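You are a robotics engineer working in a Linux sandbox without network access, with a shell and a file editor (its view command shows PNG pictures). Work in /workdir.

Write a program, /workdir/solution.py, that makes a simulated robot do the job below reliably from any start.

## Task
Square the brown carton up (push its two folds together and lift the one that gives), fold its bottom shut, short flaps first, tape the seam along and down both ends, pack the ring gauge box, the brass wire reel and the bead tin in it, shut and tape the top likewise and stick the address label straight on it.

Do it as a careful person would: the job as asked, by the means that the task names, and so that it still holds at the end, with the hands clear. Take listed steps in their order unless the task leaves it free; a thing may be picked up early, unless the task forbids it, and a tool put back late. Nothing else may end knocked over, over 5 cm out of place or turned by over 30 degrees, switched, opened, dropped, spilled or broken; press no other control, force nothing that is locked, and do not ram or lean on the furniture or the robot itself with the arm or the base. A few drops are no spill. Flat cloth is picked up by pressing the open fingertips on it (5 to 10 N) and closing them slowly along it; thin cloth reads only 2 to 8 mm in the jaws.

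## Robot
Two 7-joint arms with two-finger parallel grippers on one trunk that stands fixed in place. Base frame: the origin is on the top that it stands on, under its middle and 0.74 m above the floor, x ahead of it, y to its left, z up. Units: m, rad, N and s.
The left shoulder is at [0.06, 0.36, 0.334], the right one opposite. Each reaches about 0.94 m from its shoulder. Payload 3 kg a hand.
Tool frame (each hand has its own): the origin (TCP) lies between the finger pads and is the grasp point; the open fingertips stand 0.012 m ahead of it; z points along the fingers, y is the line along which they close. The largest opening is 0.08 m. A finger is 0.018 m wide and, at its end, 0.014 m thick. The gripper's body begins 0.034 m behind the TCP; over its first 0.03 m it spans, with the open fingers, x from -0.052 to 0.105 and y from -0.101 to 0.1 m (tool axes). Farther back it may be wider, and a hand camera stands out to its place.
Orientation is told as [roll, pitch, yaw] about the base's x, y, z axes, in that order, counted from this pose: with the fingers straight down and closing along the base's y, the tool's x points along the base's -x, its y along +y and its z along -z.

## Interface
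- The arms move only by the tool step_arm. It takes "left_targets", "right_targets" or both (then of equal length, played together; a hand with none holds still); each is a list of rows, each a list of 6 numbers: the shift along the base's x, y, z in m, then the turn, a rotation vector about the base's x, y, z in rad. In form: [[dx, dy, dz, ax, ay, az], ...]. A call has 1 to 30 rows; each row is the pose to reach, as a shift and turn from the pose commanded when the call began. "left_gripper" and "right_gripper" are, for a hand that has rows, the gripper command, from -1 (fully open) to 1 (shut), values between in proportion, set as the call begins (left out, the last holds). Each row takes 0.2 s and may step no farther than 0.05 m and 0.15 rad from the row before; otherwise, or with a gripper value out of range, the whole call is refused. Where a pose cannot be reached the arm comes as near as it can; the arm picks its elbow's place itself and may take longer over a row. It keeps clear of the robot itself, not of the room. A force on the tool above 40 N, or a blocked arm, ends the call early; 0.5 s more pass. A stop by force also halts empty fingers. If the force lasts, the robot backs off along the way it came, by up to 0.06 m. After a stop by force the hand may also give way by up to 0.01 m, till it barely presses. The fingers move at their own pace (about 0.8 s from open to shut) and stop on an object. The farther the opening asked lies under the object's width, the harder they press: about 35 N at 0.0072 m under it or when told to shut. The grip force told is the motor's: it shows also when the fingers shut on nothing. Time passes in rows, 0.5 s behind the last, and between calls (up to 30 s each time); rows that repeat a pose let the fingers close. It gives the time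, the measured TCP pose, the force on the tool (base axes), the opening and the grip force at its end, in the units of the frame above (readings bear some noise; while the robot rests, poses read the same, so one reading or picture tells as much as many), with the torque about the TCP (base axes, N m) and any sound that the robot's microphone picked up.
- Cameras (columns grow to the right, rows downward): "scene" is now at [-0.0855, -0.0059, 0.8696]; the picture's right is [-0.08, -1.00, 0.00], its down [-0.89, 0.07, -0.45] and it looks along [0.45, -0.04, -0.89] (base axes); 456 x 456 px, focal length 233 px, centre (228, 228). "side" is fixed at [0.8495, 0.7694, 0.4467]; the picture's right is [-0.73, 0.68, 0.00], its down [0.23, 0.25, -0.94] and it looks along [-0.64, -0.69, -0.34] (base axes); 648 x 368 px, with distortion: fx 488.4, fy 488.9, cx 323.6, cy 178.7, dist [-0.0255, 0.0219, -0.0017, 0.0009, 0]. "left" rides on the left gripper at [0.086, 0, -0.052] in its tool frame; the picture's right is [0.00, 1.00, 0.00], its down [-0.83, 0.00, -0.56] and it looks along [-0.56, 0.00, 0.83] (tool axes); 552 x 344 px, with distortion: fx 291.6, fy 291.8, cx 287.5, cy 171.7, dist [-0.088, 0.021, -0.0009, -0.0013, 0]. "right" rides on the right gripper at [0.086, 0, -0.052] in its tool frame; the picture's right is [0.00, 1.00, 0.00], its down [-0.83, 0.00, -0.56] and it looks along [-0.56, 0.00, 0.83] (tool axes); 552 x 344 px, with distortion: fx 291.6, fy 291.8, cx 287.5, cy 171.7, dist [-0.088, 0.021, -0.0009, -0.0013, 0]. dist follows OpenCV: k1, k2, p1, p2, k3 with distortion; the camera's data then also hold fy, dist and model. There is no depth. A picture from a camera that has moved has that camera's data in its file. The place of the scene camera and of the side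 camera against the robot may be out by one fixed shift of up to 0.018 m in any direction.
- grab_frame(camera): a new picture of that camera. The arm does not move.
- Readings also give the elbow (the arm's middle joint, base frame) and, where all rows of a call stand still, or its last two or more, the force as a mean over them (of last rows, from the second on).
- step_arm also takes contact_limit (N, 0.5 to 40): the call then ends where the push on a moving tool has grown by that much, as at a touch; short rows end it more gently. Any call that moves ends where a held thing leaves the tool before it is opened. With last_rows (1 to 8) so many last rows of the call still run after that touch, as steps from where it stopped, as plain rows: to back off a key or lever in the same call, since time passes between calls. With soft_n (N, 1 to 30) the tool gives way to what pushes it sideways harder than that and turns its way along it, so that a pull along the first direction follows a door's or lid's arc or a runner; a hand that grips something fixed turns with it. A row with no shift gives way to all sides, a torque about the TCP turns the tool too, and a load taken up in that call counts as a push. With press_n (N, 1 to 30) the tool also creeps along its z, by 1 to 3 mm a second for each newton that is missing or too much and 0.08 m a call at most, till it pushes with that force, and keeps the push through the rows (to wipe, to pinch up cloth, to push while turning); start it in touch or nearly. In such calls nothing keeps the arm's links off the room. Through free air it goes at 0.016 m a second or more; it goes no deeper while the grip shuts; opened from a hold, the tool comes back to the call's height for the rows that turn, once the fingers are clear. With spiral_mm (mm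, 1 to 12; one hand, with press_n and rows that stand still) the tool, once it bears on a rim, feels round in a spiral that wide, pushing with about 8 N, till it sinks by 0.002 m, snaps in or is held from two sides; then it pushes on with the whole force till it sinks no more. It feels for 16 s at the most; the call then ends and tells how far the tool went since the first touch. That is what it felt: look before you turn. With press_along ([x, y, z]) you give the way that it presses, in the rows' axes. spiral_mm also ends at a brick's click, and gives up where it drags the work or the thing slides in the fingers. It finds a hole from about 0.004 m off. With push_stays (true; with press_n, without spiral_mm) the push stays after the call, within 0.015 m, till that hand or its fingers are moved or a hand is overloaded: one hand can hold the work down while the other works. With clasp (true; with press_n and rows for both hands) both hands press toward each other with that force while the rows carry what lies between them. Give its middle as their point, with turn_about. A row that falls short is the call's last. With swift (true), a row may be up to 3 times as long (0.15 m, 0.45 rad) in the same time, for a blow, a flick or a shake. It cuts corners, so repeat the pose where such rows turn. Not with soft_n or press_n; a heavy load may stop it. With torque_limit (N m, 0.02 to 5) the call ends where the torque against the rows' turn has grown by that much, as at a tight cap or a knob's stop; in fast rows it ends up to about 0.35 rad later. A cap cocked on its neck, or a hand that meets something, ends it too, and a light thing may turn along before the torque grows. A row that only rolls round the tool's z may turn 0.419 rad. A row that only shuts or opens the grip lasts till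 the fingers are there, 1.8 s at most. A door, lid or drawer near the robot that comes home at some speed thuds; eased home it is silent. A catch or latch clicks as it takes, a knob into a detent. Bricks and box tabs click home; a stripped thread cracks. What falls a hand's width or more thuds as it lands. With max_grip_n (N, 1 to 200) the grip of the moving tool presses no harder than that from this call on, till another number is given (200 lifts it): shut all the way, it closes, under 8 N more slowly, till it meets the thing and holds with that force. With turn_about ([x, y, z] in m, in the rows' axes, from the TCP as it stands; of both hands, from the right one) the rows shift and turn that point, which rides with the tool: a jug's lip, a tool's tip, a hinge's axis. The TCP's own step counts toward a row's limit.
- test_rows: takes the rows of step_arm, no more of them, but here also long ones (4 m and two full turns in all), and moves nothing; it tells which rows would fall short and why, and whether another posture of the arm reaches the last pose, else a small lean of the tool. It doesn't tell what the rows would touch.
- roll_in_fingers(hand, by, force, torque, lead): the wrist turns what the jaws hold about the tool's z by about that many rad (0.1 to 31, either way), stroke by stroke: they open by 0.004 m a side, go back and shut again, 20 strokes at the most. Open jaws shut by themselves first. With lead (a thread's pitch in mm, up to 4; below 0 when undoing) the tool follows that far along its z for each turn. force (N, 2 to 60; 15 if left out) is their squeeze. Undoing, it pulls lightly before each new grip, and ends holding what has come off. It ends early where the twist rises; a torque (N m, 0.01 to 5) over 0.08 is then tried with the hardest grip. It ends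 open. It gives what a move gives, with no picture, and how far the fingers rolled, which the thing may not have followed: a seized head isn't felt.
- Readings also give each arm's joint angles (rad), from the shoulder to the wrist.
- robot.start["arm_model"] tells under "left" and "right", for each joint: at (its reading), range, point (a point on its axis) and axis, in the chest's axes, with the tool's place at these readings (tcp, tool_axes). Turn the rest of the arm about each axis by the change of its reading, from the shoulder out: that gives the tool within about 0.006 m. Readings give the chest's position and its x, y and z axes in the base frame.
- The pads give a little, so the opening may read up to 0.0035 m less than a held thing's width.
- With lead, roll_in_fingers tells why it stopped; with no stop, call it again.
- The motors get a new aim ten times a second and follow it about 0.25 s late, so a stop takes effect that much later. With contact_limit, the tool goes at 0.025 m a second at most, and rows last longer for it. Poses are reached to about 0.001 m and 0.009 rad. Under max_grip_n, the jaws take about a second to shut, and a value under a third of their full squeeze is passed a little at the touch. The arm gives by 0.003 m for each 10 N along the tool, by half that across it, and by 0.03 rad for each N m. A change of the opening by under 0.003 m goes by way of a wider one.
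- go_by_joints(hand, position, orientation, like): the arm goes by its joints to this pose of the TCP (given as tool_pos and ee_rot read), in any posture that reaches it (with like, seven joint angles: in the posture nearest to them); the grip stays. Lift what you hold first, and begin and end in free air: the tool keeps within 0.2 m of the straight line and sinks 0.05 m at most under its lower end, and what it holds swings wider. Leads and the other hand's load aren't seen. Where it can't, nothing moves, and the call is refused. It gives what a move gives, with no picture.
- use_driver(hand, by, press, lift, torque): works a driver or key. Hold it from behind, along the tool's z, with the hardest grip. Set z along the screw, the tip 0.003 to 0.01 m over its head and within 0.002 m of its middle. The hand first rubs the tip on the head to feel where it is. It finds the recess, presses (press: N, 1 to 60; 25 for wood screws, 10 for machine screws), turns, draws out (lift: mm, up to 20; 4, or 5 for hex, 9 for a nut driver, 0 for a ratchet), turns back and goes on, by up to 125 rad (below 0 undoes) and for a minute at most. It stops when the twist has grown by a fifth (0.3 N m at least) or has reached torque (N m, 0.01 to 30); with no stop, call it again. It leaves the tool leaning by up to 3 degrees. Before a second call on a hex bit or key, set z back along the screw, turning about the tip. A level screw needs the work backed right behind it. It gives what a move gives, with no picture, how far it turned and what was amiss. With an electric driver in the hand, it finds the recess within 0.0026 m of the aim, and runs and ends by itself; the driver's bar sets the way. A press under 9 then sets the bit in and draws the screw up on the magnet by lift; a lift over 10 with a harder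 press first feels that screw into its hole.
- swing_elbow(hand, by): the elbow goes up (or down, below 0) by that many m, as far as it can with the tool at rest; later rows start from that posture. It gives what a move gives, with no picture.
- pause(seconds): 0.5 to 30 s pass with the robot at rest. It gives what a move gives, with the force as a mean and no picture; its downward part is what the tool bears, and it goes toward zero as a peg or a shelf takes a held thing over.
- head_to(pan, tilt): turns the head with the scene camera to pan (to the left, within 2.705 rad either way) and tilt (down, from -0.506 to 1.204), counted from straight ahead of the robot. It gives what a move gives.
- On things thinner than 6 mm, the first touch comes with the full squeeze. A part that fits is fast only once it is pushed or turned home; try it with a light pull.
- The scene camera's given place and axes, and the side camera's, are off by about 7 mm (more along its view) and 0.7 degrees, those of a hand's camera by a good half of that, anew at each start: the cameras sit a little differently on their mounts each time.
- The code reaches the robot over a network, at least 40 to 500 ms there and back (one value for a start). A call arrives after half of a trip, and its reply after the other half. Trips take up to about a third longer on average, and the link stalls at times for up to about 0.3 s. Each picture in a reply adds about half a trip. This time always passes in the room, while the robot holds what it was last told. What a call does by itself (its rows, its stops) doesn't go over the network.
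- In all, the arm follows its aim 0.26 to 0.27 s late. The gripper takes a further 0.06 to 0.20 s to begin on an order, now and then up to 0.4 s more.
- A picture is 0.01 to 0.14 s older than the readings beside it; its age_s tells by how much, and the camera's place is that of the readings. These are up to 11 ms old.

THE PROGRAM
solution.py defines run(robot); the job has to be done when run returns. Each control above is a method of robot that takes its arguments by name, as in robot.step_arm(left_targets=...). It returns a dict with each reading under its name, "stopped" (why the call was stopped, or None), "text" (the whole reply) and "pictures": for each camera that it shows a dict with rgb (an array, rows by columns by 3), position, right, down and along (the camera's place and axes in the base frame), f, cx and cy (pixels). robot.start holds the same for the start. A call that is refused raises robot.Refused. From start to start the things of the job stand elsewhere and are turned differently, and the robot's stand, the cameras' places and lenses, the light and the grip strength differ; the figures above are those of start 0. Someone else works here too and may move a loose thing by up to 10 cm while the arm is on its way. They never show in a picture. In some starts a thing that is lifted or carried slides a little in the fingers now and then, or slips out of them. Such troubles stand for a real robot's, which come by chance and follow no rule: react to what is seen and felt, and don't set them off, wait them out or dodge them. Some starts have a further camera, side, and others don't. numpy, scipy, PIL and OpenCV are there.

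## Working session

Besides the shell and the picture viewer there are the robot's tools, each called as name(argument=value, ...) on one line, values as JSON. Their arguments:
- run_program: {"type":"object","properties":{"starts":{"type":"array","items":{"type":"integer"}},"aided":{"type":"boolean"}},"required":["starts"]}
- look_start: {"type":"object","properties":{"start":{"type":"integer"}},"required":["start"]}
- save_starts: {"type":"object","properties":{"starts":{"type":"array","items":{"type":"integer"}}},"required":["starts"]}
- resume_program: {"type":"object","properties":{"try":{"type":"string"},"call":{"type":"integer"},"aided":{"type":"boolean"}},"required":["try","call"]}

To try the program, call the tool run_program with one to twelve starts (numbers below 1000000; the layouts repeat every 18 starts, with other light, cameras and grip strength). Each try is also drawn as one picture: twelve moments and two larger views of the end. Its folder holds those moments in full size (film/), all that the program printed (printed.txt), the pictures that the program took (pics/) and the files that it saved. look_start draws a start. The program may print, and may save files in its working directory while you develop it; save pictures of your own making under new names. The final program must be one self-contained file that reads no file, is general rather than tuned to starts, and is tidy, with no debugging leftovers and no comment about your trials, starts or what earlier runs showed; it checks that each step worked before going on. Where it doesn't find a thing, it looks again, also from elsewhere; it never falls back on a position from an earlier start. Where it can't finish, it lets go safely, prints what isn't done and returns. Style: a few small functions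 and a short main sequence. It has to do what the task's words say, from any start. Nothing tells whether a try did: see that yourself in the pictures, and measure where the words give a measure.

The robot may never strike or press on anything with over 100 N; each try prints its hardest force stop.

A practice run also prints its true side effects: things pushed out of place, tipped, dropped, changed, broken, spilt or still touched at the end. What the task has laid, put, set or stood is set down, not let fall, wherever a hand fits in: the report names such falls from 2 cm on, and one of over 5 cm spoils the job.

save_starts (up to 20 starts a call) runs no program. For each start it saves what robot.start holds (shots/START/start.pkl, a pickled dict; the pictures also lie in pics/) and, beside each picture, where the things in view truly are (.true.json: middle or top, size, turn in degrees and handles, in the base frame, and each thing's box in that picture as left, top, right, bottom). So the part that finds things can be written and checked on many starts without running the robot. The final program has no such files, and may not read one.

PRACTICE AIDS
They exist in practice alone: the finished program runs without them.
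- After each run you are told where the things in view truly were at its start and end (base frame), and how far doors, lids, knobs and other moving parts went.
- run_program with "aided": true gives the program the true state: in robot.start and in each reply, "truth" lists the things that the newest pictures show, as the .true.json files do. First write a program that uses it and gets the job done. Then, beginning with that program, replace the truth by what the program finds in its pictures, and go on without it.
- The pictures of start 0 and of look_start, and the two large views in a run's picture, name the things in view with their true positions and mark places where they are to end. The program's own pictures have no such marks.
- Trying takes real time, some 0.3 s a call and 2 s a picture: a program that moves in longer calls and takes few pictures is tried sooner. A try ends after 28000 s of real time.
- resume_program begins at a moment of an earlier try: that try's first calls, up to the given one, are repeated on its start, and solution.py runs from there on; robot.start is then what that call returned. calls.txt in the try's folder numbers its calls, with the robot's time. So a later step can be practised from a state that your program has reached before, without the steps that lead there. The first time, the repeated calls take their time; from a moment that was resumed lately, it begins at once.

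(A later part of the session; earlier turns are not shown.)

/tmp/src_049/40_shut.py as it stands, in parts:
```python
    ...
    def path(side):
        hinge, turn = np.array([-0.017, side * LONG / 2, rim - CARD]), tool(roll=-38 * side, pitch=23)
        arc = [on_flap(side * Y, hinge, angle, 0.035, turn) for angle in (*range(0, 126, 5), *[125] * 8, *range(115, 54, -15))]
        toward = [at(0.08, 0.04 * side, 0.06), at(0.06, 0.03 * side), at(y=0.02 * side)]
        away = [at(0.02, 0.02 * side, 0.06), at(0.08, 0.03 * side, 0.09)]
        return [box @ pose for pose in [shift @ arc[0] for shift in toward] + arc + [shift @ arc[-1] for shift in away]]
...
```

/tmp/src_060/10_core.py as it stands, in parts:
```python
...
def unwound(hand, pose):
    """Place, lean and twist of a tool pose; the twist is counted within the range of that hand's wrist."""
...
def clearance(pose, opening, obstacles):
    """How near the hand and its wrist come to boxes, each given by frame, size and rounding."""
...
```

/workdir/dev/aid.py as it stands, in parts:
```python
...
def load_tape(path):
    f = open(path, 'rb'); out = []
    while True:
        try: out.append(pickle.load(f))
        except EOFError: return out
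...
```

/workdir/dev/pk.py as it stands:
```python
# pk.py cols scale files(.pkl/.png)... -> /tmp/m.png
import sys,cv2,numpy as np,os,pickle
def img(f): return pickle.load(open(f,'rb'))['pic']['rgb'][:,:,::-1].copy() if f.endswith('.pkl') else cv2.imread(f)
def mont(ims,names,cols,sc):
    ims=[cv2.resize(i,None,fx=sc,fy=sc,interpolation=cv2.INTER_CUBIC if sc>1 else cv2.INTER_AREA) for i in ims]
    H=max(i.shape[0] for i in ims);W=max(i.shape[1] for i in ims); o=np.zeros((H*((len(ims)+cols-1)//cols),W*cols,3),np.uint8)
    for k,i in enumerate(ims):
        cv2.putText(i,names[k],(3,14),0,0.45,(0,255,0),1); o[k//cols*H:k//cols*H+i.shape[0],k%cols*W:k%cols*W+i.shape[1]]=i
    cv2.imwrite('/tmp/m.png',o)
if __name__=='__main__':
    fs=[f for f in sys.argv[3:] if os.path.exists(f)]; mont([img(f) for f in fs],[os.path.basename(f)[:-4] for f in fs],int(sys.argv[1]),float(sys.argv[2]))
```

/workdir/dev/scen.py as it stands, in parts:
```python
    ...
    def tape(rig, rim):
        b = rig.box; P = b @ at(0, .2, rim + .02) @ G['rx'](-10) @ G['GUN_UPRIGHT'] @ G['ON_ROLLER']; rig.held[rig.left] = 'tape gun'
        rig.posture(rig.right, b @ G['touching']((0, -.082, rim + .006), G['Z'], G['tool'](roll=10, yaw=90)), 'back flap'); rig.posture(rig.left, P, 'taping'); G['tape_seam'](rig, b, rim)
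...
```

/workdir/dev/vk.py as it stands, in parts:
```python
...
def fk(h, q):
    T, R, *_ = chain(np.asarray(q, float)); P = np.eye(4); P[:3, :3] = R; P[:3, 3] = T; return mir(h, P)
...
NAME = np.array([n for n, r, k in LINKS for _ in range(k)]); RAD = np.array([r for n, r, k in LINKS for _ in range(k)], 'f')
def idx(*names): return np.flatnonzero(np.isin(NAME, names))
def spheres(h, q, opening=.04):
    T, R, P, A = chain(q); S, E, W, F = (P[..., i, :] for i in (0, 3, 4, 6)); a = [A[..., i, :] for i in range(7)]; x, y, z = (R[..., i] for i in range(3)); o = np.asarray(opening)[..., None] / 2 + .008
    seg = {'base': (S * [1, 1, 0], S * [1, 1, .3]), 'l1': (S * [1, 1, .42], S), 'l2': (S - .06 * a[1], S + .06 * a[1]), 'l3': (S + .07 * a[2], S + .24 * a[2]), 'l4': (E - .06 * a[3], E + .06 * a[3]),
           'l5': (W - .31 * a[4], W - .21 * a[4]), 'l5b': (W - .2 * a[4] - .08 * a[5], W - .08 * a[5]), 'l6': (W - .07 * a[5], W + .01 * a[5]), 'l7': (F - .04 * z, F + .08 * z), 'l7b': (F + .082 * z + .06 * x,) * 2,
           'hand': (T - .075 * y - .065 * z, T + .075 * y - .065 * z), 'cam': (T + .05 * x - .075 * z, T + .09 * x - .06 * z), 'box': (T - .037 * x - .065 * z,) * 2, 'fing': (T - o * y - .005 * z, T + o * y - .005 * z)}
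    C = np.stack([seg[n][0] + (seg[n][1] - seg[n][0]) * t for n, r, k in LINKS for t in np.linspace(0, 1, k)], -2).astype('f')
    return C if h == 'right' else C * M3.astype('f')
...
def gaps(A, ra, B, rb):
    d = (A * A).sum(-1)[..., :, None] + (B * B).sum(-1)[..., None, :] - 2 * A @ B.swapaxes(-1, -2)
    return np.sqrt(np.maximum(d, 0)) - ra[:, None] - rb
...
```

View /tmp/m.png

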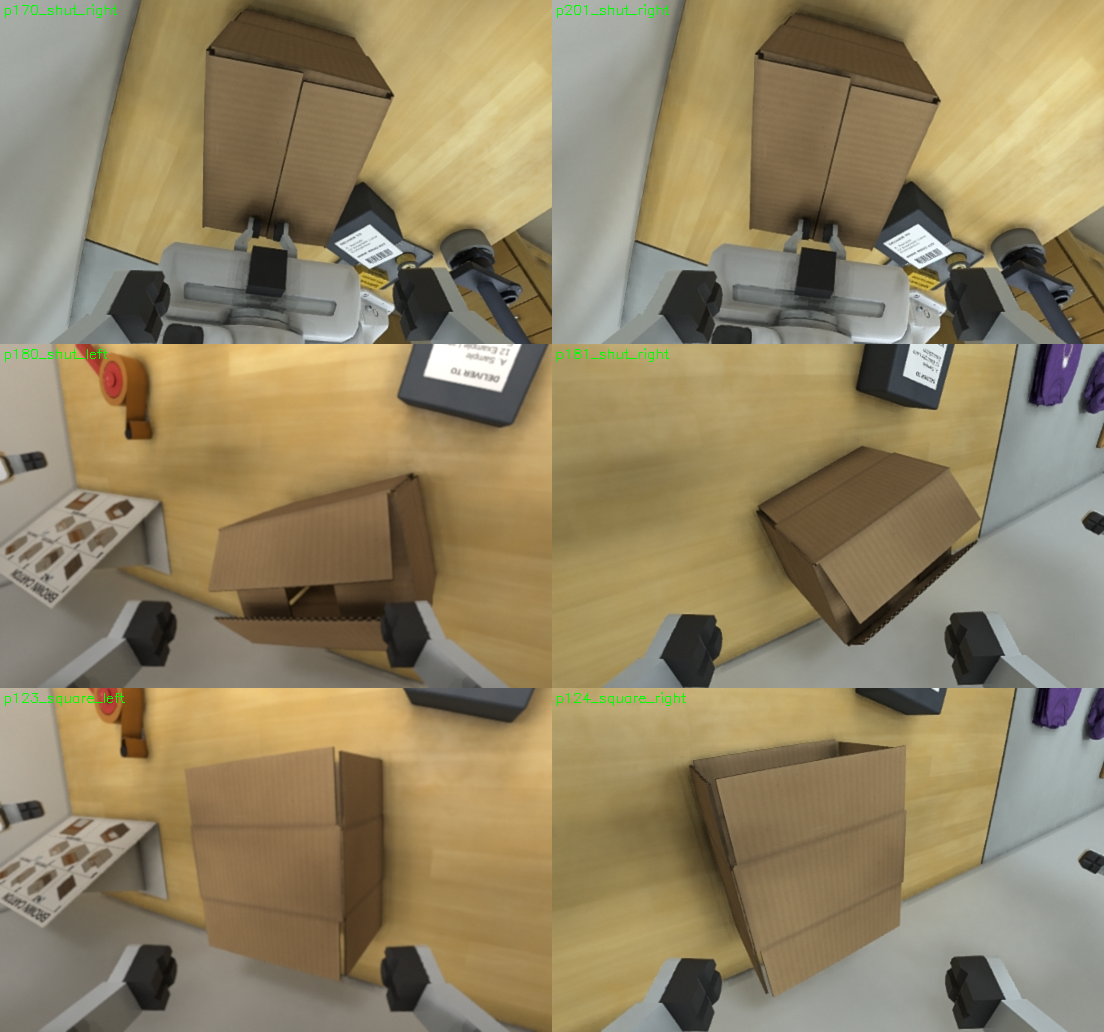

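```bash
cd /workdir/dev; cat scen.py; cat plan.py; cat vk.py; cat t2.py
```

```text
"""scen.py LAYOUTS phases [-o] [-a] [=frozen] [spot=x,y,yaw] [bed=x,y,yaw] [lean=a]: checks (or optimises) the postures"""
from plan import *
EDGE={11:(.372,0),12:(.372,0),16:(.372,0),13:(.322,0),3:(.75,0),4:(.75,8),5:(.344,43)}
GUN={0:(0.0675,0.559,10),2:(0.062,0.641,-10),6:(0.016,0.56,10),11:(0.037,0.641,-9.5),12:(0.016,0.56,10),16:(0.037,0.641,-9.5),13:(-0.04,0.595,1),3:(0.283,-0.605,190),4:(0.289,-0.597,177),5:(-0.369,0.433,45)}
GUNPTS = np.array([(0, 0, 0, 1), (.04, -.03, 0, 1), (.105, -.053, 0, 1), (.2, -.026, 0, 1), (.28, -.026, 0, 1)]); GUNRAD = np.array([.02, .03, .056, .016, .016])
def record(k, phases, G=None, over={}):
    G = G or program(); at, rz = G['at'], G['rz']; f = Ideal(G); f.rig = rig = G['Rig'](f); T = layout(k); fr = lambda n: at(*T[n]['centre']) @ rz(T[n]['yaw'])
    G['Rig'].view = lambda s, h: None
    if not hasattr(G['Rig'], 'p0'): G['Rig'].p0 = G['Rig'].posture
    def posture(s, h, pose, purpose): f.purpose = purpose; s.p0(h, pose, purpose)
    G['Rig'].posture = posture
    g = GUN.get(k, GUN[0]); known = {'tape gun': at(*g[:2], .029) @ rz(g[2]), 'address label': fr('address label') @ rz(-90), **{n: fr(n) for n in G['ITEMS']}}
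    known['tray'] = at(*np.mean([known[n][:2, 3] for n in G['ITEMS']], axis=0), .012) @ rz(T['bead tin']['yaw']); c = T.get('brown carton', {'centre': [.25, .135], 'yaw': 90} if k != 3 else {'centre': [.096, -.185], 'yaw': -90})
    known['flat carton'] = at(*c['centre'][:2]) @ rz(c['yaw'] - 90)
    if k in (3, 4): known['leaflet'] = at(*T['carton leaflet']['centre'][:2]) @ rz(T['carton leaflet']['yaw'] - 90)
    rig.things = dict(known); f.rows[0]['things'] = dict(known)
    def glance(rig, view, name, reach=0):
        if name in G['ITEMS']: rig.things[name] = rig.things['tray'] @ np.linalg.inv(known['tray']) @ known[name]
        return True
    G.update(require=lambda c, m: None, glance=glance, fit=lambda v, m, guess, *a: (guess, 1.0), tape_shows=lambda *a: True); G.setdefault('is_packed0', G['is_packed']); G.setdefault('stow0', G['stow'])
    G['is_packed'] = lambda rig, n: G['is_packed0'](rig, n) and rig.held.get('last') == n
    G['stow'] = lambda rig, n: (G['stow0'](rig, n), rig.held.update(last=n))
    G['recognise'] = lambda rig, v, st: st[0] if st[0][1:3] == (90, 90) else st[-1]; G['attempt'] = lambda rig, f, *a: f(rig) or True
    d, yaw = EDGE.get(k, (.422, 0)); E = rz(yaw) @ at(d); aside = G['settle'](rig, None if k in (3, 4) else E); rig.views = []
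    if 'tray' in aside: aside['tray'] = at(*aside['tray'][:3, 3]) @ rz(G['heading'](known['tray']))
    for n in list(aside):
        if n in over: aside[n] = at(*over[n][:2], known[n][2, 3]) @ rz(over[n][2])
    over = {n: v for n, v in over.items() if n not in aside}; G['settle'] = lambda *a: aside
    if not {'make', 'all'} & set(phases): rig.homes = {n: known[n] for n in aside}; rig.things.update(aside); f.rows[0]['things'] = dict(rig.things)
    for n, v in over.items():
        if n in ('spot', 'bed'): setattr(rig, n, at(*v[:2]) @ rz(v[2]))
        elif n.isupper(): G[n] = v[0] if len(v) == 1 else v
        elif n == 'var': pass
        elif n == 'swap': rig.left, rig.right = ('right', 'left') if v[0] else ('left', 'right')
        else: rig.things[n] = at(*v[:2], known[n][2, 3]) @ rz(v[2])
    if 'var' in over:
        V = np.diag([(1, 1, 1, 1), (1, -1, 1, 1), (-1, -1, 1, 1), (-1, 1, 1, 1)][int(over['var'][0])]); rig.spot, rig.bed = rig.spot @ V, rig.bed @ V; rig.left, rig.right = ('left', 'right') if rig.spot[1, 1] > 0 else ('right', 'left')
        pr = lambda P: P @ np.diag([1, np.sign(np.linalg.det(P)), 1, 1]); u0, p1, a0 = G['unwound'], G['Rig'].posture, G['apart']
        G['unwound'] = lambda h, P: u0(h, pr(P)); G['Rig'].posture = lambda s, h, P, n: p1(s, h, pr(P), n); G['apart'] = lambda a, b: a0(pr(a), pr(b))
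    S, L, U, R = G['Standing'], G['Lying'], G['UPSIDE_DOWN'], G['UPRIGHT']
    first = {'square': G['FLAT'], 'stand': L(90), 'shut': S(U, 0, 0, 0), 'lay': S(U, 90, 90, 90, True), 'stand2': L(90, True), 'splay': S(R, 0, 0, 0), 'pack': S(R, G['SPLAY'], 0, 0), 'shut2': S(R, G['SPLAY'], 0, 0)}
    steps = G['STEPS']; steps = {x.__name__.split('_')[0] + ('2' if x in steps[:i] else ''): x for i, x in enumerate(steps)}
    def tape(rig, rim):
        b = rig.box; P = b @ at(0, .2, rim + .02) @ G['rx'](-10) @ G['GUN_UPRIGHT'] @ G['ON_ROLLER']; rig.held[rig.left] = 'tape gun'
        rig.posture(rig.right, b @ G['touching']((0, -.082, rim + .006), G['Z'], G['tool'](roll=10, yaw=90)), 'back flap'); rig.posture(rig.left, P, 'taping'); G['tape_seam'](rig, b, rim)
    extra = {'tape': lambda r: tape(r, U), 'tape2': lambda r: tape(r, R), 'short': lambda r: G['fold_short_flaps'](r, r.box, U), 'short2': lambda r: G['fold_short_flaps'](r, r.box, R),
             'long': lambda r: G['fold_long_flaps'](r, r.box, S(U, 0, 0, 62)), 'long2': lambda r: G['fold_long_flaps'](r, r.box, S(R, G['SPLAY'], 0, 62))}
    first.update(tape=S(U, 90, 90, 90, True), long=S(U, 0, 0, 62), short=S(U, 0, 0, 0)); names = list(steps)[1:]; steps.update(extra)
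    for p in (names if phases == ['all'] else phases):
        rig.stages = [first.get(p, S(R, 90, 90, 90, True))]; rig.box = rig.bed if len(rig.stages[0]) == 2 else rig.spot; steps[p](rig)
    feeder = known['address label'] @ at(-.026, 0, -.0375); LOW = np.r_[MOV, HAND]
    def env(r, h, C):
        def gap(frame, size, i=MOV): return boxgap(C[:, i], RAD[i], frame, size).min(1)
        st = set(r['stack']); g = [gap(E @ at(-1, 0, -.05), (2, 3, .1)), gap(feeder, (.12, .12, .075), MOV if 'take_label' in st else LOW)]
        g.append(gap(r['things']['tray'] @ at(z=.005), (.15, .15, .035)))
        if k in (3, 4):
            g.append(gap(E @ at(.5, 0, .5), (1, 3, 3), LOW)); g.append(gap(at(0, -1.5, .5), (3, 1, 3), LOW))
            g.append(gap(r['things']['leaflet'] @ G['BOARD'] @ at(-.151), (.302, .42, .004), MOV if 'slide' in st and {'make_room', 'put_back'} & st else LOW))
        if r['held'].get(h) == 'tape gun' and 'tape_seam' in st:
            gp = (r['P'][h] @ np.linalg.inv(G['ON_GUN']) @ GUNPTS.T).T[:, :3]; u = [boxgap(gp, GUNRAD, feeder, (.12, .12, .075)).min(), gaps(gp, GUNRAD, POLE[:, :3], POLE[:, 3]).min()]
            u += [(np.hypot(*(gp[:, :2] - (.06, y)).T) - GUNRAD - .08).min() for y in (.36, -.36)] + [boxgap(gp, GUNRAD, E @ at(.5, 0, .5), (1, 3, 3)).min()] * (k in (3, 4)); g.append(0 * g[0] + min(u) + .01)
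        for o in HANDS:
            if r['held'].get(o) == 'tape gun':
                gp = (r['P'][o] @ np.linalg.inv(G['ON_GUN']) @ GUNPTS.T).T[:, :3]; i = idx('l2', 'l3', 'l4', 'l5', 'l5b') if o == h else MOV; g.append(gaps(C[:, i], RAD[i], gp, GUNRAD).min((-1, -2)))
        if 'put_back' in st and 'shut carton' in r['things']: g.append(.01 + gap(r['things']['shut carton'] @ at(z=.05), (.16, .22, .105), LOW))
        if r['stages'] and {'pack', 'shut_and_tape'} & st:
            H = r['stages'][0].rim + (.075 if 'tape_seam' not in st else 0); g.append(.015 + gap(r['box'] @ at(z=H / 2), (.16, .22, H)))
        r["why" + h] = np.array(g)[:, 0].argmin() if len(C) == 1 else -1
        return np.min(g, 0)
    return f, env
def overrides(): return {a.split('=')[0].replace('_', ' '): [float(x) for x in a.split('=')[1].split(',')] for a in sys.argv[1:] if '=' in a[1:]}
if __name__ == '__main__':
    ks = sys.argv[1].split(','); plans = []
    for k in ks:
        f, env = record(int(k), sys.argv[2].split(','), over=overrides()); plans.append(Plan(f.rows, f.posts, env, '-o' not in sys.argv))
    if '-o' in sys.argv:
        out = optimise(plans, start_free=True)
        for key, like in out.items(): print(*key, like.tolist())
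        if '-w' in sys.argv:
            import re; s = open('/workdir/src/10_core.py').read(); P = program()['POSTURES']
            for (name, h), like in out.items():
                v = list(P[name]); v[f.rig.left != 'left'] = [float(x) + 0 for x in like]; s = re.sub(rf"    '{name}': \(.*", f"    '{name}': {tuple(v)},".replace('-0.0,', '0.0,'), s)
            open('/workdir/src/10_core.py', 'w').write(s)
    for k, p in zip(ks, plans): print(k, 'total %.1f' % p.report('-a' in sys.argv, k))
"""records the program's paths with an ideal robot and optimises its postures"""
import sys, glob, json, traceback, numpy as np
from vk import *
np.set_printoptions(precision=2, suppress=True, linewidth=200)
def program(extra=''):
    G = {}; exec(compile(''.join(open(f).read() for f in sorted(glob.glob('/workdir/src/*.py'))) + extra, 'src', 'exec'), G); return G
DOWN = np.diag([-1., 1, -1, 1]); HANDS = ('left', 'right'); SKIP = ('call', 'follow', 'move', 'go', 'grip', 'posture', 'roll', 'press', '<lambda>', '<listcomp>', '<genexpr>', 'hold')
class Ideal:
    Refused = RuntimeError
    def __init__(s, G):
        s.G = G; s.P = {h: fk(h, G['POSTURES']['park'][0]) for h in HANDS}; s.o = dict.fromkeys(HANDS, .08); s.rows = []; s.posts = [(0, h, 'park', np.array(G['POSTURES']['park'][0])) for h in HANDS]; s.start = s.state(); s.rig = None; s.row()
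    def state(s, stop=None):
        d = {'stopped': stop, 'text': ''}
        for h, P in s.P.items(): d.update({h + '_tool_pos': P[:3, 3], h + '_ee_rot': Rot.from_matrix((P @ DOWN)[:3, :3]).as_euler('xyz'), h + '_contact_force': np.zeros(3), h + '_torque': np.zeros(3), h + '_opening': s.o[h], h + '_joint angles': np.full(7, 9.)})
        return d
    def where(s):
        f = [f for f in traceback.extract_stack() if f.filename == 'src' and f.name not in SKIP]; s.stack = [x.name for x in f]; return f'{f[-1].name}:{f[-1].name[:4]}+{f[-1].lineno - s.G[f[-1].name].__code__.co_firstlineno if f[-1].name in s.G else f[-1].lineno}' if f else 'start'
    def row(s, w='start', force=False):
        if s.rows and not force and all(np.linalg.norm(s.P[h][:3, 3] - s.rows[-1]['P'][h][:3, 3]) < .022 and np.trace(s.P[h][:3, :3].T @ s.rows[-1]['P'][h][:3, :3]) > 2.99 for h in HANDS): return
        s.rows.append({'w': w, 'P': dict(s.P), 'o': dict(s.o), 'stack': getattr(s, 'stack', []), 'box': getattr(s.rig, 'box', None), 'stages': list(getattr(s.rig, 'stages', [])), 'held': dict(getattr(s.rig, 'held', {})), 'things': dict(getattr(s.rig, 'things', {}))})
    def step_arm(s, **k):
        w = s.where(); P0 = dict(s.P); hs = [h for h in HANDS if h + '_targets' in k]; n = len(k[hs[0] + '_targets'])
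        for h in hs:
            if h + '_gripper' in k: s.o[h] = .04 * (1 - k[h + '_gripper']) or (.047 if w.startswith('pick') else 0)
        for i in range(n):
            for h in hs:
                r = np.array(k[h + '_targets'][i]); P = P0[h].copy(); P[:3, 3] += r[:3]; P[:3, :3] = Rot.from_rotvec(r[3:]).as_matrix() @ P[:3, :3]; s.P[h] = P
            if 'contact_limit' in k and w.startswith('tape_seam') and i == int(n * .6): break
            s.row(w, i == n - 1)
        return s.state('as was asked' if 'contact_limit' in k and w[:4] not in ('pick', 'stow', 'push') else None)
    def go_by_joints(s, hand, position, orientation, like):
        P = np.eye(4); P[:3, 3] = position; P[:3, :3] = Rot.from_euler('xyz', orientation).as_matrix(); s.P[hand] = P @ DOWN; w = s.where()
        s.posts.append((len(s.rows), hand, s.purpose, np.array(like))); s.row(w, True); return s.state()
    def grab_frame(s, **k): pass
    def pause(s, **k): return s.state()
def layout(k):
    T = {}
    for f in glob.glob(f'/workdir/shots/{k}/pics/*.true.json'):
        d = json.load(open(f)); d = d if isinstance(d, list) else d.get('things', d)
        for t in d: T[t['name']] = t
    return T
def soft(x, good, scale): return np.maximum(0, (good - x) / scale) ** 2
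GOOD = {'lim': (.25, .2), 'sv': (.06, .02), 'err': (-.002, .004), 'own': (.035, .03), 'fore': (.02, .03), 'pole': (.025, .03), 'env': (.03, .025), 'arms': (.075, .04), 'cross': (.04, .03)}
class Stretch:
    """one hand from a posture point to its next"""
    def __init__(s, rows, t0, t1, h, name, like, env, only=False):
        s.t0, s.t1, s.h, s.name, s.like = t0, t1, h, name, like; R = rows[t0:t1]; s.w = [r['w'] for r in R]
        F = family(h, R[0]['P'][h], .05 if only or name == 'park' else .12, lim=(2.6, 2.6))
        s.dead = not len(F)
        if s.dead: F = like[None]
        if only or name == 'park': F = F[[np.linalg.norm(F - like, axis=1).argmin()]]
        s.Q, sv, err = track(h, F, [r['P'][h] for r in R]); s.C = C = spheres(h, s.Q, np.array([r['o'][h] for r in R]))
        s.m = {'lim': np.minimum(s.Q - LO, HI - s.Q).min(-1), 'sv': sv, 'err': -err, 'own': pair(C, FAR, C, NEAR), 'fore': pair(C, HAND, C, FORE), 'pole': pole(C), 'env': np.stack([env(r, h, C[:, i]) for i, r in enumerate(R)], 1)}
        s.cost = sum(soft(v.min(1), *GOOD[k]) + .5 * soft(v, *GOOD[k]).mean(1) for k, v in s.m.items()); s.i = s.near(like)
    def near(s, like): return np.linalg.norm(s.Q[:, 0] - like, axis=1).argmin()
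def between(A, B): return {'arms': pair(A, ARM, B, ARM), 'cross': np.minimum(pair(A, ARM, B, ALLH), pair(A, ALLH, B, ARM))}
class Plan:
    def __init__(s, rows, posts, env, only=False):
        s.S = []; s.rows = rows
        for h in HANDS:
            ps = [p for p in posts if p[1] == h]
            s.S += [Stretch(rows, p[0], t1, h, p[2], p[3], env, only) for p, t1 in zip(ps, [p[0] for p in ps[1:]] + [len(rows)]) if t1 > p[0]]
    def other(s, st): return np.concatenate([x.C[x.i] for x in s.S if x.h != st.h])[st.t0:st.t1]
    def costs(s, st):
        c = st.cost.copy(); ok = np.flatnonzero(c < c.min() + 12); c += 50; c[ok] -= 50
        c[ok] += sum(soft(v.min(1), *GOOD[k]) + .5 * soft(v, *GOOD[k]).mean(1) for k, v in between(st.C[ok], s.other(st)).items())
        c = np.minimum(c, 30); near = np.linalg.norm(st.Q[:, None, 0] - st.Q[None, :, 0], axis=2) < .3; c = .5 * c + .5 * (near * c).max(1) + 1.0 * (near.sum(1) < 4)
        for x in s.S:
            if x.h == st.h and x.t1 == st.t0: c += jump(st.Q[:, 0] - x.Q[x.i, -1])
            if x.h == st.h and x.t0 == st.t1: c += jump(st.Q[:, -1] - x.Q[x.i, 0])
        return c
    def report(s, all=False, tag=''):
        tot = 0
        for st in sorted(s.S, key=lambda x: x.t0):
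            m = {**{k: v[st.i] for k, v in st.m.items()}, **between(st.C[st.i], s.other(st))}; c = sum(soft(v.min(), *GOOD[k]) for k, v in m.items()); tot += c
            bad = [f"{k}{np.minimum(st.Q[st.i, v.argmin()] - LO, HI - st.Q[st.i, v.argmin()]).argmin() + 1 if k == 'lim' else ''}={v.min():.3f}@{st.w[v.argmin()]}" for k, v in m.items() if soft(v.min(), *GOOD[k]) > .55 and not (k == 'env' and (st.w[v.argmin()].startswith('fold_short') and v.min() > 0 or st.w[v.argmin()].startswith('stow')))]
            j = [np.linalg.norm(st.Q[st.i, 0] - x.Q[x.i, -1]) for x in s.S if x.h == st.h and x.t1 == st.t0]
            if j and j[0] > 2.2 and st.name != 'park': bad.append(f'jump={j[0]:.1f}')
            if bad or all or st.dead: print(tag, st.name, st.h[0].upper(), 'DEAD' if st.dead else str(np.round(st.Q[st.i, 0], 1).tolist()).replace(', ', ' '), *bad)
        return tot
def jump(d): d = np.linalg.norm(d, axis=-1); return .1 * d + .7 * np.maximum(d - 1.7, 0) ** 2
def optimise(plans, rounds=3, start_free=False):
    """one like-vector for each named posture point, over all plans"""
    names = list(dict.fromkeys((st.name, st.h) for p in plans for st in sorted(p.S, key=lambda x: x.t0) if st.name != 'park' and not any(st.name.startswith(a[1:]) for a in sys.argv if a[0] == '='))); out = {}
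    if start_free:
        for p in plans:
            for st in p.S: st.i = st.cost.argmin() if (st.name, st.h) in names else st.i
    for _ in range(rounds):
        for key in names:
            sts = [(p, st) for p in plans for st in p.S if (st.name, st.h) == key]; C = [p.costs(st) for p, st in sts]
            cand = np.round(np.vstack([st.Q[np.argsort(c)[:12], 0] for (p, st), c in zip(sts, C)]), 1)
            like = min(cand, key=lambda l: sum(c[st.near(l)] ** 1.5 + .01 * np.linalg.norm(st.Q[st.near(l), 0] - l) for (p, st), c in zip(sts, C))); out[key] = like
            for p, st in sts: st.i = st.near(like)
    return out
"""vectorised kinematics, sphere model and posture optimiser (right arm; left by mirroring)"""
import numpy as np
from scipy.spatial.transform import Rotation as Rot
LO = np.array([-2.862, -1.728, -2.862, 0.105, -2.862, -0.576, -3.648]); HI = np.array([2.862, 1.728, 2.862, 3.037, 2.862, 3.124, 2.077])
S0 = np.array([.06, -.36, .334]); M4 = np.diag([1., -1, 1, 1]); M3 = np.array([1., -1, 1])
def Rz(a):
    c, s = np.cos(a), np.sin(a); R = np.zeros(np.shape(a) + (3, 3)); R[..., 0, 0] = R[..., 1, 1] = c; R[..., 1, 0] = s; R[..., 0, 1] = -s; R[..., 2, 2] = 1; return R
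def Ry(a):
    c, s = np.cos(a), np.sin(a); R = np.zeros(np.shape(a) + (3, 3)); R[..., 0, 0] = R[..., 2, 2] = c; R[..., 0, 2] = s; R[..., 2, 0] = -s; R[..., 1, 1] = 1; return R
def chain(q):
    R1 = Rz(q[..., 0]); R2 = R1 @ Ry(q[..., 1]); R3 = R2 @ Rz(q[..., 2]); E = S0 + R3 @ [.0825, 0, .316]
    R4 = R3 @ Ry(q[..., 3]); W = E + R4 @ [-.0825, 0, .384]; R5 = R4 @ Rz(q[..., 4]); R6 = R5 @ Ry(q[..., 5])
    F = W - .088 * R6[..., 0]; R7 = R6 @ Rz(q[..., 6]); T = F + .207 * R7[..., 2]; S = S0 + 0 * E
    return T, R7, np.stack([S, S, S, E, W, W, F], -2), np.stack([R1[..., 2], R1[..., 1], R2[..., 2], R3[..., 1], R4[..., 2], R5[..., 1], R6[..., 2]], -2)
def jac(q):
    T, R, P, A = chain(q); return T, R, np.concatenate([np.cross(A, T[..., None, :] - P), A], -1).swapaxes(-1, -2)
def mir(h, P): return P if h == 'right' else M4 @ P @ M4
def fk(h, q):
    T, R, *_ = chain(np.asarray(q, float)); P = np.eye(4); P[:3, :3] = R; P[:3, 3] = T; return mir(h, P)
def family(h, P, ds=0.2, n=1500, lim=(2.0, 2.2)):
    P = mir(h, P); p, R = P[:3, 3], P[:3, :3]; a, b = np.hypot(.0825, .316), np.hypot(.0825, .384); off = np.arctan2(.0825, .316) + np.arctan2(.0825, .384)
    q7 = np.linspace(LO[6], HI[6], n); R6 = R @ Rz(-q7); W = p - .207 * R[:, 2] + .088 * R6[..., 0] - S0
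    out = []
    with np.errstate(invalid='ignore'):
        q4 = np.arccos(((W * W).sum(1) - a * a - b * b) / (2 * a * b)) + off
        w4 = Ry(-q4) @ [.0825, 0, .316] + [-.0825, 0, .384]; w6 = np.einsum('nji,nj->ni', R6, W); s5 = np.arcsin(-w6[:, 1] / w4[:, 0])
        for q5 in (s5, (2 * np.pi - s5) % (2 * np.pi) - np.pi):
            w5 = np.einsum('nij,nj->ni', Rz(-q5), w4); q6 = (np.arctan2(w5[:, 0], w5[:, 2]) - np.arctan2(w6[:, 0], w6[:, 2]) + 1) % (2 * np.pi) - 1
            R3 = R6 @ Ry(-q6) @ Rz(-q5) @ Ry(-q4)
            for sg in (1, -1):
                out.append(np.c_[np.arctan2(sg * R3[:, 1, 2], sg * R3[:, 0, 2]), sg * np.arccos(np.clip(R3[:, 2, 2], -1, 1)), np.arctan2(sg * R3[:, 2, 1], -sg * R3[:, 2, 0]), q4, q5, q6, q7])
        Q = np.vstack(out); Q = Q[((Q >= LO) & (Q <= HI)).all(1)]
    Q = Q[(abs(Q[:, 0]) < lim[0]) & (abs(Q[:, 2]) < lim[1])]; keep = []
    while len(Q): keep.append(Q[0]); Q = Q[np.linalg.norm(Q - Q[0], axis=1) > ds]
    return np.array(keep).reshape(-1, 7)
def track(h, q, poses, step=.025):
    """q (N,7) -> Q (N,T,7), smallest singular value (N,T), error (N,T)"""
    q = np.array(q, float); out, sv, err = [], [], []; prev = None; W = np.array([1, 1, 1, .3, .3, .3])[:, None]
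    for P in poses:
        P = mir(h, P)
        if prev is not None and np.allclose(P, prev, atol=1e-6): out.append(q); sv.append(sv[-1]); err.append(err[-1]); continue
        prev = P if prev is None else prev
        a = Rot.from_matrix(P[:3, :3] @ prev[:3, :3].T).as_rotvec(); d = P[:3, 3] - prev[:3, 3]; n = int(max(np.linalg.norm(d) / step, np.linalg.norm(a) / (3 * step))) + 1
        for i in [*range(1, n + 1), n]:
            T, R, J = jac(q); D = (Rot.from_rotvec(a * i / n).as_matrix() @ prev[:3, :3]) @ R.swapaxes(1, 2)
            e = np.c_[prev[:3, 3] + d * i / n - T, (D[:, 2, 1] - D[:, 1, 2]) / 2, (D[:, 0, 2] - D[:, 2, 0]) / 2, (D[:, 1, 0] - D[:, 0, 1]) / 2]
            dq = (J.swapaxes(1, 2) @ np.linalg.solve(J @ J.swapaxes(1, 2) + 2e-5 * np.eye(6), e[..., None]))[..., 0]; q = q + np.clip(dq, -.4, .4)
        JW = J * W; out.append(q); sv.append(np.sqrt(np.abs(np.linalg.eigvalsh(JW @ JW.swapaxes(1, 2))[:, 0]))); err.append(np.linalg.norm(e[:, :3], axis=1)); prev = P
    return np.stack(out, 1), np.stack(sv, 1), np.stack(err, 1)
LINKS = [('base', .095, 2), ('l1', .065, 3), ('l2', .062, 3), ('l3', .062, 3), ('l4', .06, 3), ('l5', .06, 2), ('l5b', .04, 3), ('l6', .055, 2), ('l7', .048, 3), ('l7b', .03, 1), ('hand', .032, 5), ('cam', .02, 2), ('box', .02, 1), ('fing', .012, 2)]
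NAME = np.array([n for n, r, k in LINKS for _ in range(k)]); RAD = np.array([r for n, r, k in LINKS for _ in range(k)], 'f')
def idx(*names): return np.flatnonzero(np.isin(NAME, names))
def spheres(h, q, opening=.04):
    T, R, P, A = chain(q); S, E, W, F = (P[..., i, :] for i in (0, 3, 4, 6)); a = [A[..., i, :] for i in range(7)]; x, y, z = (R[..., i] for i in range(3)); o = np.asarray(opening)[..., None] / 2 + .008
    seg = {'base': (S * [1, 1, 0], S * [1, 1, .3]), 'l1': (S * [1, 1, .42], S), 'l2': (S - .06 * a[1], S + .06 * a[1]), 'l3': (S + .07 * a[2], S + .24 * a[2]), 'l4': (E - .06 * a[3], E + .06 * a[3]),
           'l5': (W - .31 * a[4], W - .21 * a[4]), 'l5b': (W - .2 * a[4] - .08 * a[5], W - .08 * a[5]), 'l6': (W - .07 * a[5], W + .01 * a[5]), 'l7': (F - .04 * z, F + .08 * z), 'l7b': (F + .082 * z + .06 * x,) * 2,
           'hand': (T - .075 * y - .065 * z, T + .075 * y - .065 * z), 'cam': (T + .05 * x - .075 * z, T + .09 * x - .06 * z), 'box': (T - .037 * x - .065 * z,) * 2, 'fing': (T - o * y - .005 * z, T + o * y - .005 * z)}
    C = np.stack([seg[n][0] + (seg[n][1] - seg[n][0]) * t for n, r, k in LINKS for t in np.linspace(0, 1, k)], -2).astype('f')
    return C if h == 'right' else C * M3.astype('f')
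POLE = np.array([(-.09 * t, 0, .85 * t, .025) for t in np.linspace(0, 1, 24)] + [(x, 0, .085, .035) for x in (-.06, 0, .06)] + [(0, 0, .02, .05)], 'f')
def gaps(A, ra, B, rb):
    d = (A * A).sum(-1)[..., :, None] + (B * B).sum(-1)[..., None, :] - 2 * A @ B.swapaxes(-1, -2)
    return np.sqrt(np.maximum(d, 0)) - ra[:, None] - rb
def boxgap(C, r, frame, size):
    L = np.abs((C - frame[:3, 3]) @ frame[:3, :3]) - np.divide(size, 2)
    return np.linalg.norm(np.maximum(L, 0), axis=-1) + np.minimum(L.max(-1), 0) - r
FAR, NEAR, HAND, FORE = idx('l5b', 'l6', 'l7', 'l7b', 'hand', 'cam', 'box', 'fing'), idx('base', 'l1', 'l2'), idx('hand', 'cam', 'box'), idx('l5', 'l5b')
ARM = idx('base', 'l1', 'l2', 'l3', 'l4', 'l5', 'l5b', 'l6', 'l7', 'l7b'); MOV = idx('l3', 'l4', 'l5', 'l5b', 'l6', 'l7', 'l7b'); ALLH = idx('hand', 'cam', 'box', 'fing'); ALL = np.r_[MOV, ALLH]
def pair(A, i, B, j): return gaps(A[..., i, :], RAD[i], B[..., j, :], RAD[j]).min((-1, -2))
def pole(A): return gaps(A[..., ALL, :], RAD[ALL], POLE[:, :3], POLE[:, 3]).min((-1, -2))
from scen import *
for k in map(int,sys.argv[1].split(',')):
    G=program(); g0=G['best_handle']
    def g(rig,hand,n,goal):
        P=g0(rig,hand,n,goal); items=[(rig.things[i],G['ITEMS'][i],0) for i in G['ITEMS']]
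        for Q in (rig.things[n]@P, goal@P): print(k,n,G['unwound'](hand,Q).round(2), round(G['ease'](hand,Q),3), round(G['clearance'](Q,G['HANDLES'][n][1],G['FIXED_PARTS']),3), round(G['clearance'](Q,G['HANDLES'][n][1],items),3))
        return P
    G['best_handle']=g; record(k,sys.argv[2].split(','),G,overrides())
```

```bash
cd /workdir; grep -h "meet the other\|meet " runs/0*/log.txt | cut -c1-220 | tail -20; python dev/pk.py 2 1.0 runs/060_start3/p062_make_right.pkl runs/060_start3/p146*.pkl runs/060_start3/p058*.pkl runs/060_start4/p063*.pkl
```

```text
[245] st10 R p=[0.2001 0.1234 0.1613] F=[0.3 -0.1 0.9] T=[-0.0 -0.0 -0.0] o=0.0794 q=[1.7 0.2 -0.4 2.4 -0.1 0.6 1.6]  right OOR: row 1 (row 1: the arm would meet the other arm; short by 0.013 m and 0.0 rad)
[247] st10 R p=[0.2001 0.1234 0.1613] F=[-0.3 0.4 0.1] T=[0.0 -0.0 -0.0] o=0.0794 q=[1.7 0.2 -0.4 2.4 -0.1 0.6 1.6]  right OOR: row 1 (row 1: the arm would meet the other arm; short by 0.014 m and 0.0 rad)
[249] st10 R p=[0.2001 0.1234 0.1613] F=[-0.2 -0.6 -0.9] T=[0.0 -0.0 0.0] o=0.0794 q=[1.7 0.2 -0.4 2.4 -0.1 0.6 1.6]  right OOR: row 1 (row 1: the arm would meet the other arm; short by 0.012 m and 0.0 rad)
[297] st6 R p=[0.0656 -0.1956 0.09] F=[0.6 0.5 0.3] T=[0.0 0.0 -0.0] o=0.0398 q=[0.6 0.1 0.4 2.9 0.6 1.1 -1.0]  right OOR: row 5 (row 5: the arm would meet the robot's body; short by 0.008 m and 0.0 rad)
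[309] st6 R p=[0.0697 -0.1977 0.09] F=[-0.1 -0.5 0.1] T=[0.0 -0.0 0.0] o=0.0395 q=[0.5 0.1 0.5 2.9 0.6 1.1 -1.0]  right OOR: row 4 (row 4: the arm would meet the robot's body; short by 0.004 m and 0.0 rad)
[321] st6 R p=[0.0742 -0.2001 0.0872] F=[0.6 -0.3 -0.2] T=[0.0 -0.0 0.0] o=0.0397 q=[0.4 0.1 0.6 2.9 0.5 1.1 -1.0]  right OOR: row 4 (row 4: the arm would meet the robot's body; short by 0.01 m and 0.0 rad)
[334] st6 R p=[0.0735 -0.2008 0.0895] F=[-1.0 0.2 0.1] T=[0.0 -0.0 -0.0] o=0.0395 q=[0.5 0.1 0.4 2.9 0.5 1.1 -1.0]  right OOR: row 4 (row 4: the arm would meet the robot's body; short by 0.007 m and 0.0 rad)
[297] st5 R p=[0.0663 -0.196 0.09] F=[0.5 -0.2 0.9] T=[0.0 -0.0 0.0] o=0.0397 q=[0.6 0.1 0.4 2.9 0.6 1.1 -1.0]  right OOR: row 4 (row 4: the arm would meet the robot's body; short by 0.006 m and 0.0 rad)
[309] st5 R p=[0.0781 -0.204 0.0888] F=[0.3 0.4 -0.2] T=[0.0 -0.0 -0.0] o=0.0402 q=[0.5 0.1 0.5 2.9 0.5 1.1 -1.0]  right OOR: row 2 (row 2: the arm would meet the robot's body; short by 0.006 m and 0.0 rad)
[321] st5 R p=[0.0685 -0.1964 0.0883] F=[0.9 -0.4 0.2] T=[0.0 0.0 -0.0] o=0.0401 q=[0.4 0.1 0.6 2.9 0.6 1.1 -1.0]  right OOR: row 4 (row 4: the arm would meet the robot's body; short by 0.008 m and 0.0 rad)
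[334] st5 R p=[0.0681 -0.1963 0.0887] F=[-0.6 0.6 -0.1] T=[0.0 0.0 0.0] o=0.0399 q=[0.5 0.1 0.4 2.9 0.6 1.1 -1.0]  right OOR: row 4 (row 4: the arm would meet the robot's body; short by 0.008 m and 0.0 rad)
[372] st28 R p=[0.1038 -0.163 0.2206] F=[0.6 0.0 0.3] T=[0.0 0.0 -0.0] o=0.0403 q=[0.1 -1.0 0.7 3.0 1.0 1.7 -0.8]  right OOR: row 12 (row 12: the arm would meet the robot's body; short by 0.003 m and 0.052 rad)
[383] st28 R p=[0.1044 -0.1638 0.2204] F=[-0.4 -0.3 -1.0] T=[0.0 -0.0 -0.0] o=0.0398 q=[0.1 -1.0 0.8 3.0 1.0 1.8 -0.9]  right OOR: row 13 (row 13: the arm would meet the robot's body; short by 0.007 m and 0.122 rad)
[394] st28 R p=[0.1041 -0.1633 0.2204] F=[-0.8 -0.1 0.1] T=[-0.0 -0.0 -0.0] o=0.0398 q=[0.1 -1.0 0.8 3.0 1.0 1.8 -0.9]  right OOR: row 13 (row 13: the arm would meet the robot's body; short by 0.007 m and 0.122 rad)
[405] st28 R p=[0.1038 -0.1621 0.2201] F=[-1.2 0.5 0.6] T=[0.0 0.0 -0.0] o=0.0399 q=[0.1 -1.0 0.8 3.0 1.0 1.8 -0.9]  right OOR: row 13 (row 13: the arm would meet the robot's body; short by 0.007 m and 0.122 rad)
[63] st21 R p=[0.1407 0.1673 0.2117] F=[1.2 0.3 0.5] T=[0.0 -0.0 0.0] o=0.0 q=[1.2 0.2 0.0 2.1 0.7 1.2 -0.2]  right OOR: row 12 (row 12: the arm would meet the other arm; short by 0.013 m and 0.122 rad)
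[88] st26 R p=[0.1657 0.1715 0.2352] F=[-0.5 0.0 0.1] T=[0.0 -0.0 -0.0] o=0.0001 q=[1.2 0.2 -0.0 2.0 0.6 1.2 0.3]  right OOR: row 9 (row 9: the arm would meet the other arm; short by 0.007 m and 0.07 rad)
[90] st7 R p=[0.1679 0.1713 0.2405] F=[0.5 0.7 -0.1] T=[0.0 0.0 0.0] o=0.0161 q=[1.2 0.2 -0.0 2.0 0.6 1.2 0.3]  right OOR: row 1 (row 1: the arm would meet the other arm; short by 0.009 m and 0.0 rad)
[113] st30 R p=[0.1644 0.1729 0.2347] F=[0.8 0.3 -0.2] T=[-0.0 -0.0 0.0] o=0.0 q=[1.2 0.2 0.0 2.1 0.7 1.1 -0.1]  right OOR: row 12 (row 12: the arm would meet the other arm; short by 0.01 m and 0.122 rad)
[138] st21 R p=[0.1466 0.1717 0.2156] F=[-0.2 0.1 0.1] T=[0.0 0.0 0.0] o=0.0 q=[1.2 0.3 0.0 2.1 0.7 1.2 -0.1]  right OOR: row 11 (row 11: the arm would meet the other arm; short by 0.011 m and 0.105 rad)
```

View /tmp/m.png

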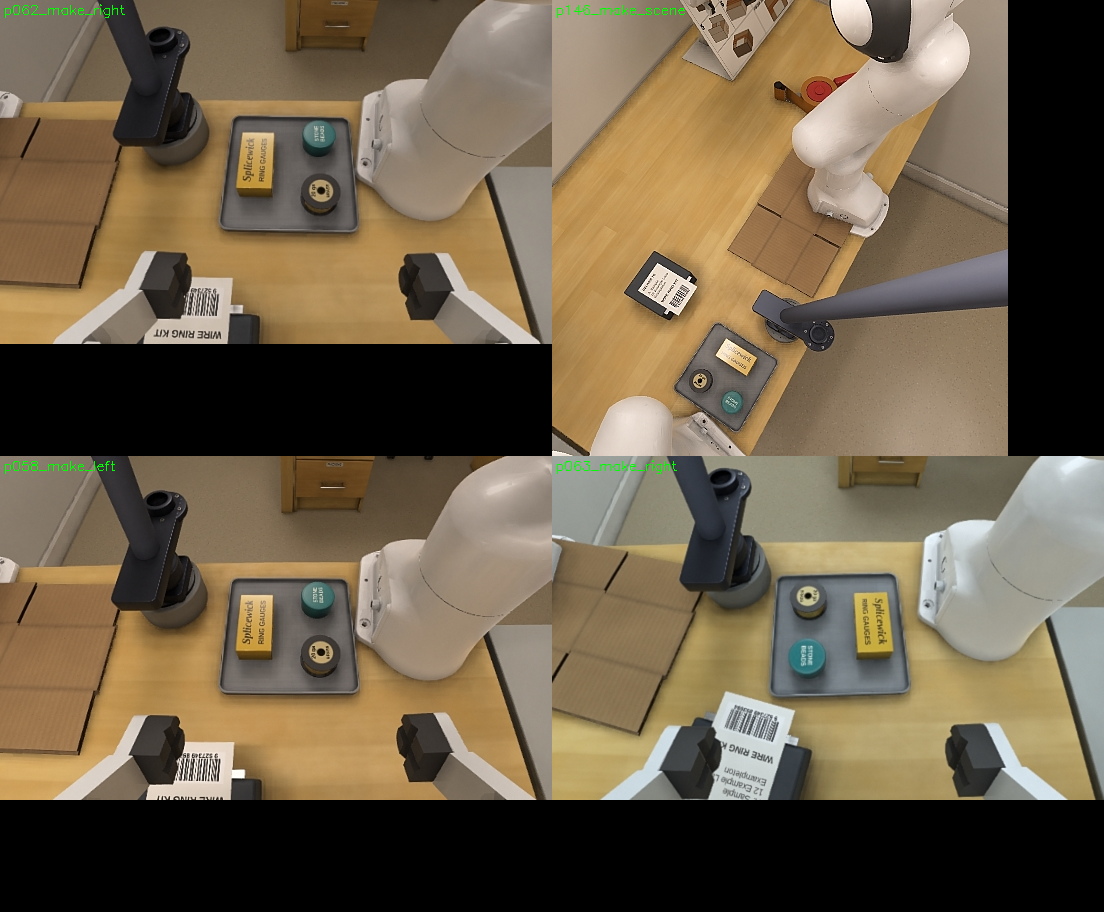

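```bash
cd /workdir/dev; cat > /tmp/t.py <<'E'
import sys; sys.path.insert(0,'/workdir/dev')
from vk import *
import aid, off
for d,ns in (('060_start3',(63,88,90,113,138)),('060_start4',(64,65,66,67))):
  for n,nm,r in aid.load_tape(f'/workdir/runs/{d}/tape.pkl'):
    if n+1 in ns:
        qr,ql=np.array(r['right_joint angles']),np.array(r['left_joint angles'])
        A,B=spheres('right',qr,r['right_opening']),spheres('left',ql)
        g=gaps(A,RAD,B,RAD); P=fk('right',qr)
        out=[]
        for nm_ in ('l5b','l6','l7','l7b','hand','cam','box'):
            i=idx(nm_); k=np.unravel_index(g[i].argmin(),g[i].shape); out.append(f'{nm_}-{NAME[k[1]]} {g[i].min():.3f}')
        print(d,n+1,off.unwound('right',P).round(2),*out,'clear',round(off.clearance(P,0,off.FIXED_PARTS),3))
E
python /tmp/t.py; python t2.py 3,4 make
```

```text
060_start3 63 [ 0.14  0.17  0.21  0.27 38.49 -0.   56.57] l5b-l2 0.218 l6-l2 0.134 l7-l2 0.085 l7b-l2 0.125 hand-l2 0.019 cam-l2 0.121 box-l2 0.095 clear 0.026
060_start3 88 [ 0.17  0.17  0.24 -0.3  34.47  0.   33.97] l5b-l2 0.229 l6-l2 0.149 l7-l2 0.094 l7b-l2 0.111 hand-l2 0.019 cam-l2 0.103 box-l2 0.112 clear 0.025
060_start3 90 [ 0.17  0.17  0.24 -0.24 34.48  0.   33.78] l5b-l2 0.232 l6-l2 0.153 l7-l2 0.096 l7b-l2 0.114 hand-l2 0.020 cam-l2 0.104 box-l2 0.112 clear 0.026
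060_start3 113 [ 0.16  0.17  0.24  2.73 35.36 -0.   51.48] l5b-l2 0.232 l6-l2 0.152 l7-l2 0.097 l7b-l2 0.130 hand-l2 0.020 cam-l2 0.119 box-l2 0.101 clear 0.028
060_start3 138 [ 0.15  0.17  0.22  0.37 40.5  -0.   52.48] l5b-l2 0.220 l6-l2 0.137 l7-l2 0.088 l7b-l2 0.123 hand-l2 0.016 cam-l2 0.116 box-l2 0.098 clear 0.025
060_start4 64 [ 0.09  0.15  0.04 -0.38 10.12  0.   91.72] l5b-l2 0.193 l6-l2 0.130 l7-l2 0.060 l7b-base 0.158 hand-base 0.085 cam-base 0.150 box-base 0.063 clear 0.032
060_start4 65 [ 0.09  0.15  0.02 -0.33 10.    0.   91.64] l5b-l2 0.201 l6-l2 0.139 l7-l2 0.067 l7b-base 0.153 hand-base 0.086 cam-base 0.149 box-base 0.064 clear 0.039
060_start4 66 [ 0.11  0.15  0.02  0.04  9.59 -0.   91.84] l5b-l2 0.210 l6-l2 0.140 l7-l2 0.077 l7b-base 0.161 hand-base 0.088 cam-base 0.156 box-base 0.072 clear 0.051
060_start4 67 [ 0.12  0.14  0.18 -0.77 10.01  0.   91.65] l5b-l2 0.196 l6-l2 0.132 l7-l2 0.063 l7b-l2 0.139 hand-l2 0.087 cam-l2 0.149 box-l2 0.077 clear 0.047
3 leaflet [  0.51  -0.06   0.16 -90.    -0.     0.   120.  ] 0.08 0.337 0.323
3 leaflet [  0.59  -0.56   0.16 -90.    -0.     0.   120.  ] 0.079 0.377 0.586
3 tape gun [  0.17  -0.57   0.07  27.19  12.68  -0.   -65.  ] 0.08 0.108 0.634
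3 tape gun [  0.23  -0.61   0.07  12.68  27.19  -0.   -25.  ] 0.081 0.18 0.646
3 tray [ 0.07  0.18  0.02  7.19  6.95 -0.   44.  ] 0.08 0.024 0.005
3 tray [ 0.12  0.14  0.02  7.19  6.95 -0.   44.  ] 0.08 0.028 0.005
4 leaflet [  0.48  -0.04   0.16 -89.12 -12.53   0.   128.  ] 0.08 0.27 0.241
4 leaflet [  0.59  -0.56   0.16 -90.    -0.     0.   120.  ] 0.079 0.377 0.535
4 tape gun [  0.19  -0.54   0.07  22.29  20.07  -0.   -48.  ] 0.074 0.089 0.573
4 tape gun [ 0.23 -0.61  0.07 -2.61 29.89  0.    5.  ] 0.08 0.148 0.605
4 tray [  0.08   0.14   0.02   7.19  -6.95   0.   226.  ] 0.079 0.019 0.005
4 tray [  0.11   0.14   0.02   7.19  -6.95   0.   226.  ] 0.079 0.037 0.0
```

```bash
cd /workdir/dev; time python scen.py 3,4 make,pack,stick,put | sed 's/\[.*\] //'; python scen.py 0,11,13 all | sed 's/\[.*\] //' | grep cross
```

```text
3 park R env=-0.052@slide:slid+27
3 park L arms=0.034@slide:slid+17 cross=-0.010@slide:slid+17
3 picking R arms=0.034@slide:slid+17 cross=-0.010@slide:slid+17
3 park L cross=-0.004@pick:pick+12
3 picking R pole=-0.002@pick:pick+12
3 picking R pole=-0.019@pick:pick+7 cross=-0.004@pick:pick+12
3 park L err=-0.005@stick_label:stic+22
3 park L arms=0.035@slide:slid+27
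3 picking R env=-0.025@slide:slid+17 arms=0.035@slide:slid+27
3 total 57.1
4 park R env=-0.051@slide:slid+21
4 park L cross=-0.011@pick:pick+12
4 picking R cross=-0.011@pick:pick+12
4 park L err=-0.005@stick_label:stic+22
4 picking R env=-0.016@slide:slid+17
4 total 47.2
real	0m7.336s
user	0m7.276s
sys	0m0.151s
```

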